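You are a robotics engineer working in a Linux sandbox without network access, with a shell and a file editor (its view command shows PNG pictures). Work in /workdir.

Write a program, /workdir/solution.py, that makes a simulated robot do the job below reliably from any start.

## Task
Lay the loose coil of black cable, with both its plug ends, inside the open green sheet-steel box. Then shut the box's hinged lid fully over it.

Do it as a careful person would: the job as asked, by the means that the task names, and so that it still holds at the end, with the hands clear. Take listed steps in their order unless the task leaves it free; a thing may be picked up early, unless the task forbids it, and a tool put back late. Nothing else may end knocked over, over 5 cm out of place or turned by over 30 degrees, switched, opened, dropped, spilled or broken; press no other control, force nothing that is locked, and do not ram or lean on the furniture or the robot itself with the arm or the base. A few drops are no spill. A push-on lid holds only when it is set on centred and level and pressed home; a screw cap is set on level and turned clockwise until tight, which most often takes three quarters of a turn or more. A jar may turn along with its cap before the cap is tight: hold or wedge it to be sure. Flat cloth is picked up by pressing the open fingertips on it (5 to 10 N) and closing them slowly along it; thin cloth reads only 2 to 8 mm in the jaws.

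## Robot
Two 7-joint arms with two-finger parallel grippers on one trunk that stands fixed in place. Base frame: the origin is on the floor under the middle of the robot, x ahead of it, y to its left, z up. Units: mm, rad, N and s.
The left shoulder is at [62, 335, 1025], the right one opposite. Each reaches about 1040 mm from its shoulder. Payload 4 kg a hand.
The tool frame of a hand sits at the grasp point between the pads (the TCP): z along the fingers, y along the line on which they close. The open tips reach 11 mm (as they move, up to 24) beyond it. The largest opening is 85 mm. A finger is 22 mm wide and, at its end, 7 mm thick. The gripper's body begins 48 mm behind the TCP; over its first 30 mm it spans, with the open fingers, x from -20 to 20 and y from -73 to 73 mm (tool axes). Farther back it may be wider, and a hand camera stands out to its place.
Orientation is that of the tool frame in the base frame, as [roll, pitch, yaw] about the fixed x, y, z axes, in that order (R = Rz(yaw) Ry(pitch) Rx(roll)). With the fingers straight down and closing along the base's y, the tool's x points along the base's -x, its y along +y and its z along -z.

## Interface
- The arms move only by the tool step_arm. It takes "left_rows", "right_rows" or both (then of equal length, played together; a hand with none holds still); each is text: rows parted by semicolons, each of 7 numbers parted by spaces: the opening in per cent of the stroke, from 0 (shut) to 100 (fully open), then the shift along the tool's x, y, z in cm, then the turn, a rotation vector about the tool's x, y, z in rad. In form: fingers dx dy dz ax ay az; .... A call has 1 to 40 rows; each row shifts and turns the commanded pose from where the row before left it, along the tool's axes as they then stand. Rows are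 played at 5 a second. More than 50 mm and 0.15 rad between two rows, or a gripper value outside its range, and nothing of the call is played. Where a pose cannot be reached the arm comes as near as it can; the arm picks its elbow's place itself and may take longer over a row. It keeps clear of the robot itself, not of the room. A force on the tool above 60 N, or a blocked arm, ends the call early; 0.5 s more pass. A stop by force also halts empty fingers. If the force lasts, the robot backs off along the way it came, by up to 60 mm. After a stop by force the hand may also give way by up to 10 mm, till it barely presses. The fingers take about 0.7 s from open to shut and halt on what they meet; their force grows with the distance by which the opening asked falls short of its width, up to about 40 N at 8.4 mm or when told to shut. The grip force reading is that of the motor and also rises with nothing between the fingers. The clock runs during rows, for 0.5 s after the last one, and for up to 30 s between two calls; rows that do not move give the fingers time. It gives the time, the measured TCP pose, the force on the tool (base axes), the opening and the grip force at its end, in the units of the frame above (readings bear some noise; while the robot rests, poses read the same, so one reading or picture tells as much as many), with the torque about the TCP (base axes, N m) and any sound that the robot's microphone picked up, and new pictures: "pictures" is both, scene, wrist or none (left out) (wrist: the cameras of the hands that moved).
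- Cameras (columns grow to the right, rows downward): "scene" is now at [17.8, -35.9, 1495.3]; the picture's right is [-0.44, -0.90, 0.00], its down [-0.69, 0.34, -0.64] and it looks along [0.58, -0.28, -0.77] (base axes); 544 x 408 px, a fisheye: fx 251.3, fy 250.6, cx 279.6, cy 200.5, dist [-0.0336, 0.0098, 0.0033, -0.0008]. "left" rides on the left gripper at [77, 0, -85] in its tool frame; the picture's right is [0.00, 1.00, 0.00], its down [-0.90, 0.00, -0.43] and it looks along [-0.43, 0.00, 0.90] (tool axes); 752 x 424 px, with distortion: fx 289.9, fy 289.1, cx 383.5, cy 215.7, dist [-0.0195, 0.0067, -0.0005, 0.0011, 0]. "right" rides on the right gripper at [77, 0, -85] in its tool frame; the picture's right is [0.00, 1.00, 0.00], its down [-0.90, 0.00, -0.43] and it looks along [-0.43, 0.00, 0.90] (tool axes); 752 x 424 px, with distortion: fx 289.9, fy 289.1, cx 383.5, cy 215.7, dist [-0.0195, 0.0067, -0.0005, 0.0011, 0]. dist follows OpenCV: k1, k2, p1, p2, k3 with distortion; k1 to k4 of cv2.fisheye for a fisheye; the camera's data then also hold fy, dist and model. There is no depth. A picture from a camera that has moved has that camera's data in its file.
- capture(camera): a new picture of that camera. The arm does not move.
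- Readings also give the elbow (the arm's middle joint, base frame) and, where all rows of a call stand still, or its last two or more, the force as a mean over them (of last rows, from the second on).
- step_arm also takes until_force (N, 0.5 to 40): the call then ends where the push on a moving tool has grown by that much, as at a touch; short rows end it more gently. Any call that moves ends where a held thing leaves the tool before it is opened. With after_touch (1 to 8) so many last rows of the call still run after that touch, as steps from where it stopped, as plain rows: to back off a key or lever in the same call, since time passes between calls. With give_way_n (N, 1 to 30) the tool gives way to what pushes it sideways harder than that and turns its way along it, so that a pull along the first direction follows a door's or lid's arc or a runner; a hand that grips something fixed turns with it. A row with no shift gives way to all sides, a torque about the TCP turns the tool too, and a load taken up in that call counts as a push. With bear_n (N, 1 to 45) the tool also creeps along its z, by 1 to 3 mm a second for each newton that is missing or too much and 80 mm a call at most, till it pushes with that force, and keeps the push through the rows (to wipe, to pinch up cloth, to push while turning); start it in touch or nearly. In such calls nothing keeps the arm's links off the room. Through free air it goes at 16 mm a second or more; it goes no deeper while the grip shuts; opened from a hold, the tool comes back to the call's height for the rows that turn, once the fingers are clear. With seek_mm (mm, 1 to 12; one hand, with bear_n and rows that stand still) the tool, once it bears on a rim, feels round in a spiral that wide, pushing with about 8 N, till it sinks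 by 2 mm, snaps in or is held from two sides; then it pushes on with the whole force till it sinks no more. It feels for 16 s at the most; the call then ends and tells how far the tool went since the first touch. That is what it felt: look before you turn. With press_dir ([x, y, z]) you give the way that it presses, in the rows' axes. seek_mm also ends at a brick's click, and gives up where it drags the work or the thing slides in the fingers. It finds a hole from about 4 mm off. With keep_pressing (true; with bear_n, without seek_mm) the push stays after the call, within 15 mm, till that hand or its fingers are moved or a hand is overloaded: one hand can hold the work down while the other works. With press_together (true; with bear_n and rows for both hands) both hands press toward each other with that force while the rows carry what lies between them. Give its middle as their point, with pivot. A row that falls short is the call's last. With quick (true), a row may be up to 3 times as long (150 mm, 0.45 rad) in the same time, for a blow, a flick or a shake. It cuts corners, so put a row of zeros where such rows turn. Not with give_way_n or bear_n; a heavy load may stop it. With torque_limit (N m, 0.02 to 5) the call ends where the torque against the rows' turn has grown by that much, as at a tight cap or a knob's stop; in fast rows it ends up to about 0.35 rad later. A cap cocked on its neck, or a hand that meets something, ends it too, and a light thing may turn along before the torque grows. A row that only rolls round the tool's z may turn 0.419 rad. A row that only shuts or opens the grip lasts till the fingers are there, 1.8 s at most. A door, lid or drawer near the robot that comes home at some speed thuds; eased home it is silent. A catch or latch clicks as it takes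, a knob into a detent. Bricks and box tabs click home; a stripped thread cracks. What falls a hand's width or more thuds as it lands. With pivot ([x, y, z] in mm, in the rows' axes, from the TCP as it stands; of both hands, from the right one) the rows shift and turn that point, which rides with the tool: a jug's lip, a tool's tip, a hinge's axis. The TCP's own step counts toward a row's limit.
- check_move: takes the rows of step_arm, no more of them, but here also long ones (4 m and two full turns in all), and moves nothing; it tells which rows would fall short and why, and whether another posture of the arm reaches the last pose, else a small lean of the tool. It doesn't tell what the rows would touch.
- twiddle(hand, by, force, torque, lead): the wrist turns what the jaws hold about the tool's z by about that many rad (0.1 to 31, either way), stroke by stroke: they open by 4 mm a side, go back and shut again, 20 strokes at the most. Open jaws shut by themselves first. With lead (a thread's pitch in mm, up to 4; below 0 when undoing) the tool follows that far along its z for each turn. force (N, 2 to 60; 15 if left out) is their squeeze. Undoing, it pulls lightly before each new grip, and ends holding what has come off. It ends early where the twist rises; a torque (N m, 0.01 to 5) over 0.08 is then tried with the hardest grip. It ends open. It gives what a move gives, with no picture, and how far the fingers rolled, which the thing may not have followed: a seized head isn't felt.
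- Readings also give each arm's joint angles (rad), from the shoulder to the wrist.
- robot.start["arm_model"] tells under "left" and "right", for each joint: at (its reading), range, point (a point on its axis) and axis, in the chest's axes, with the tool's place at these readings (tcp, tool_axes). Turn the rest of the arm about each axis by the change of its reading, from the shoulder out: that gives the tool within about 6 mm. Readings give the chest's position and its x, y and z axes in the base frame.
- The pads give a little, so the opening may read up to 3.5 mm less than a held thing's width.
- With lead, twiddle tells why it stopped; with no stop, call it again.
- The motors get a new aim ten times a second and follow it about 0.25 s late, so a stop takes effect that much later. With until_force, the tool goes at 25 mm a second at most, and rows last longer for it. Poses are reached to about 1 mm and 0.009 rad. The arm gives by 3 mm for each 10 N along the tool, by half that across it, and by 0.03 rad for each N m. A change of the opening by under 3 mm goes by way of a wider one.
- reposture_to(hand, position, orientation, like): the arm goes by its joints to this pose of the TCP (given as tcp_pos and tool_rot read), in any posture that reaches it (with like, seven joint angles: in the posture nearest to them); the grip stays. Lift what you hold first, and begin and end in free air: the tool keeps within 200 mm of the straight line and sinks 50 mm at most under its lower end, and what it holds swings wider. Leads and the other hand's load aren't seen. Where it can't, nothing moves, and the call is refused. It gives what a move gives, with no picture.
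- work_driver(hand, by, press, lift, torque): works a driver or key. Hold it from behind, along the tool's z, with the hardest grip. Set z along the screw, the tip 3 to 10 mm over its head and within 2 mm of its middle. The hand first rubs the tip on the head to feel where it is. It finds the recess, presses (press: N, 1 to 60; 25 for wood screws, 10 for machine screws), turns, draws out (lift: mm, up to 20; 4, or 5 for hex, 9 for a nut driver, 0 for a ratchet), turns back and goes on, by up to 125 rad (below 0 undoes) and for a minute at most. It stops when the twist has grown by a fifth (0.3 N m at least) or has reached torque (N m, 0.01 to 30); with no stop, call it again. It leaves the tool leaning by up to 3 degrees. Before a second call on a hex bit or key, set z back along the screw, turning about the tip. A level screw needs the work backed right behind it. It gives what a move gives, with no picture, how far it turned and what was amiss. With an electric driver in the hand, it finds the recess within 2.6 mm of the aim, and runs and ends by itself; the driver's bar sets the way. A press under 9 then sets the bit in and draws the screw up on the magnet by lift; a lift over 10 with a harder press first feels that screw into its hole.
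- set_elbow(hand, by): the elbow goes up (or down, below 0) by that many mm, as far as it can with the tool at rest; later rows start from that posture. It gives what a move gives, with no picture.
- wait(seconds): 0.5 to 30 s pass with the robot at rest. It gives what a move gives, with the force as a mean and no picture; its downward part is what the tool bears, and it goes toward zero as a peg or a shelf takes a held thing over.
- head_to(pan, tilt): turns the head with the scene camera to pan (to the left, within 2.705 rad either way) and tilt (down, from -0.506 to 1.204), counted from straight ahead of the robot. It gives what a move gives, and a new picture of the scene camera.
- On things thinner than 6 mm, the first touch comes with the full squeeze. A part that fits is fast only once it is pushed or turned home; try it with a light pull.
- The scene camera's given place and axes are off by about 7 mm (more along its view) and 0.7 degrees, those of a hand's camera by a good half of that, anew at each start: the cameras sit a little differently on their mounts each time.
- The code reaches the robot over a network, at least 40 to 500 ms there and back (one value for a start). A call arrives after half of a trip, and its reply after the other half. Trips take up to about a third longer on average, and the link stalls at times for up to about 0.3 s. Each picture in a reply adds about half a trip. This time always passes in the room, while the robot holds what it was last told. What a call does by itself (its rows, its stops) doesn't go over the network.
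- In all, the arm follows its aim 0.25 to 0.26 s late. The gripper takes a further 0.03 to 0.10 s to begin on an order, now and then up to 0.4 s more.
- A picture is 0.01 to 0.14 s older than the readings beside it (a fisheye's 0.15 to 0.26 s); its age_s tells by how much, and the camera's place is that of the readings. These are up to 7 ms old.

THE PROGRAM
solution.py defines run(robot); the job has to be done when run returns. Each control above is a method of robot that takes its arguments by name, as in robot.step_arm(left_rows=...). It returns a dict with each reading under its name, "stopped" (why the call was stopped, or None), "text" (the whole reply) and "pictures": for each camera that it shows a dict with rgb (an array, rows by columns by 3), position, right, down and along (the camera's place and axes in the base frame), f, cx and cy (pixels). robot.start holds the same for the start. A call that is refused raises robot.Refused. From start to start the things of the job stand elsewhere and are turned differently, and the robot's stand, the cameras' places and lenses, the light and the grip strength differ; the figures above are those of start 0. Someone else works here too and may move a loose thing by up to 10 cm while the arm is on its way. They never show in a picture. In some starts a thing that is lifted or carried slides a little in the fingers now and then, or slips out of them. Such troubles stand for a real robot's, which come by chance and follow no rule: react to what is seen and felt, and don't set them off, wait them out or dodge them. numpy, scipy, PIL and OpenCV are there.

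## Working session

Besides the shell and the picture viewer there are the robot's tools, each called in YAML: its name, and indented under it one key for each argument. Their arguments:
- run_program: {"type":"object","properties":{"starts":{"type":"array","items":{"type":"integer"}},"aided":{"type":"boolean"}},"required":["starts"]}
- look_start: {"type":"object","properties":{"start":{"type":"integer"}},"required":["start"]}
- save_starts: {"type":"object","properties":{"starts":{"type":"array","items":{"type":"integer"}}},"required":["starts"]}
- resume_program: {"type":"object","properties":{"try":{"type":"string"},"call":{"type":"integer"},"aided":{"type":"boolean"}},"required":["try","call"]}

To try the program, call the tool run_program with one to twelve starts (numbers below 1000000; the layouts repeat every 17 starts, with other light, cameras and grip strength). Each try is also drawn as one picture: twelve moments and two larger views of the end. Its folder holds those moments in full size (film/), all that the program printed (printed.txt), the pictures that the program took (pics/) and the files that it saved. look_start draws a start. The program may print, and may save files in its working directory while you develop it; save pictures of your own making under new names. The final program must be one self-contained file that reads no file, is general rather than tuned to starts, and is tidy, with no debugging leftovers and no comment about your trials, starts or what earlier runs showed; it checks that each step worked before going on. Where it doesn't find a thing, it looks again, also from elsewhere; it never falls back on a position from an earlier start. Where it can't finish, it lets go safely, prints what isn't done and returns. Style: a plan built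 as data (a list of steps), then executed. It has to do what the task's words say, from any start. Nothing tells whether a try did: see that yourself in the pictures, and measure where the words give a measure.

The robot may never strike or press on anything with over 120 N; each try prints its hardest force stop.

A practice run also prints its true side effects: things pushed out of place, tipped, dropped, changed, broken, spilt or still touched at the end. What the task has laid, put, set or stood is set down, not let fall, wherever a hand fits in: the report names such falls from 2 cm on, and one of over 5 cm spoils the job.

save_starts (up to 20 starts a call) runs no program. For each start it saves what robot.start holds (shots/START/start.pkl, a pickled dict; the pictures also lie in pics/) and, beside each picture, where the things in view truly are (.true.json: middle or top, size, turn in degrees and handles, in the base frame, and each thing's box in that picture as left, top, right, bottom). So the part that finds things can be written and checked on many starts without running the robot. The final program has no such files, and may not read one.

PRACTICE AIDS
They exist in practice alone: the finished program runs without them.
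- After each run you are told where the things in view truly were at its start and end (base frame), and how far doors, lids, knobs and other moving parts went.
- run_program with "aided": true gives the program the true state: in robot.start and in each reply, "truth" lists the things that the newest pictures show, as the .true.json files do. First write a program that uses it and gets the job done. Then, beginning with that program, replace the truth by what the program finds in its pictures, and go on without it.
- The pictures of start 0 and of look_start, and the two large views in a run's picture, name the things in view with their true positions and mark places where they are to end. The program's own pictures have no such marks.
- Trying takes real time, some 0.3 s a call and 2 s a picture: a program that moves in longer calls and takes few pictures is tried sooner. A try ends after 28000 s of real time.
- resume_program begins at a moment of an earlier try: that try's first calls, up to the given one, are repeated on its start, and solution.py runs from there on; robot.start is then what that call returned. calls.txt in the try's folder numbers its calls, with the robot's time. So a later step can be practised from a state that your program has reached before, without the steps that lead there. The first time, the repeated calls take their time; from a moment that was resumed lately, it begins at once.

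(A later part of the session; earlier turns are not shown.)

View /workdir/dev/sheet.png

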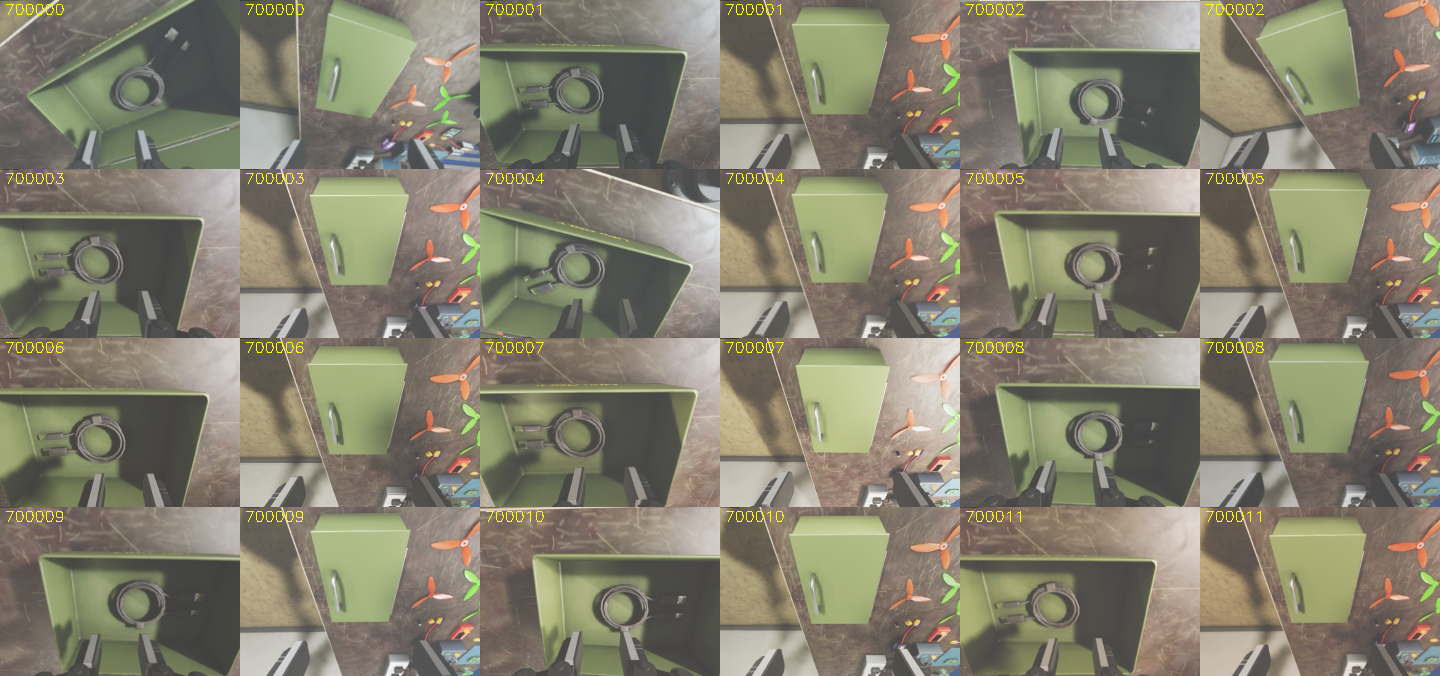

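View /workdir/runs/041_start700005/film.png

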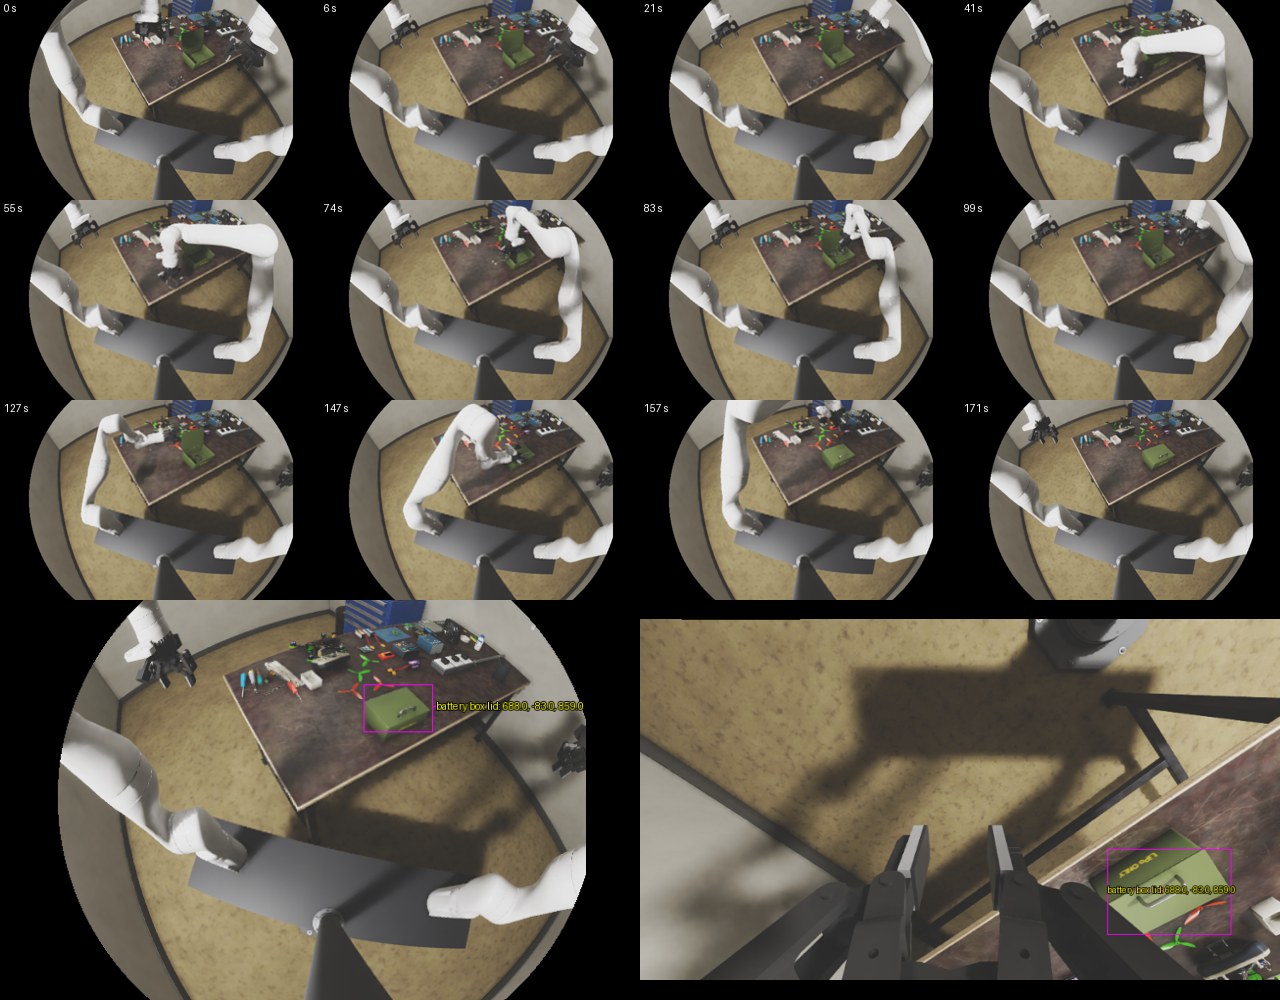

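```bash
cd /workdir && grep -lE "left the tool|not in the fingers" runs/{035,038,039,040,041}_start*/printed.txt | wc -l; grep -hE "(carry|lift)_cable .* w0\.[0-9]" runs/{035,038,039,040}_start*/log.txt | sed 's/ F\[.*//'; echo thuds; grep -l thud runs/{035,038,039,040}_start*/printed.txt | wc -l; echo moved; grep -l "no longer lies" runs/{035,038,039,040,041}_start*/printed.txt | wc -l; cmp solution.py runs/041_start700005/solution.py && echo same
```

```text
7
 20   59.6 carry_cable r [500.0, 24.7, 832.1] w0.1
 31   82.5 lift_cable r [465.7, 19.0, 830.0] w0.0
 22   71.9 carry_cable r [538.5, 60.5, 831.6] w0.0
 34   98.1 carry_cable r [560.5, 43.9, 897.2] w0.0
 19   53.2 carry_cable r [510.3, 28.5, 829.6] w0.1
 19   53.7 carry_cable r [480.9, 21.5, 831.3] w0.0
 17   50.6 carry_cable r [454.7, -38.6, 830.4] w0.0
 25   78.2 carry_cable r [538.4, 52.8, 831.5] w0.1
thuds
12
moved
17
same
```

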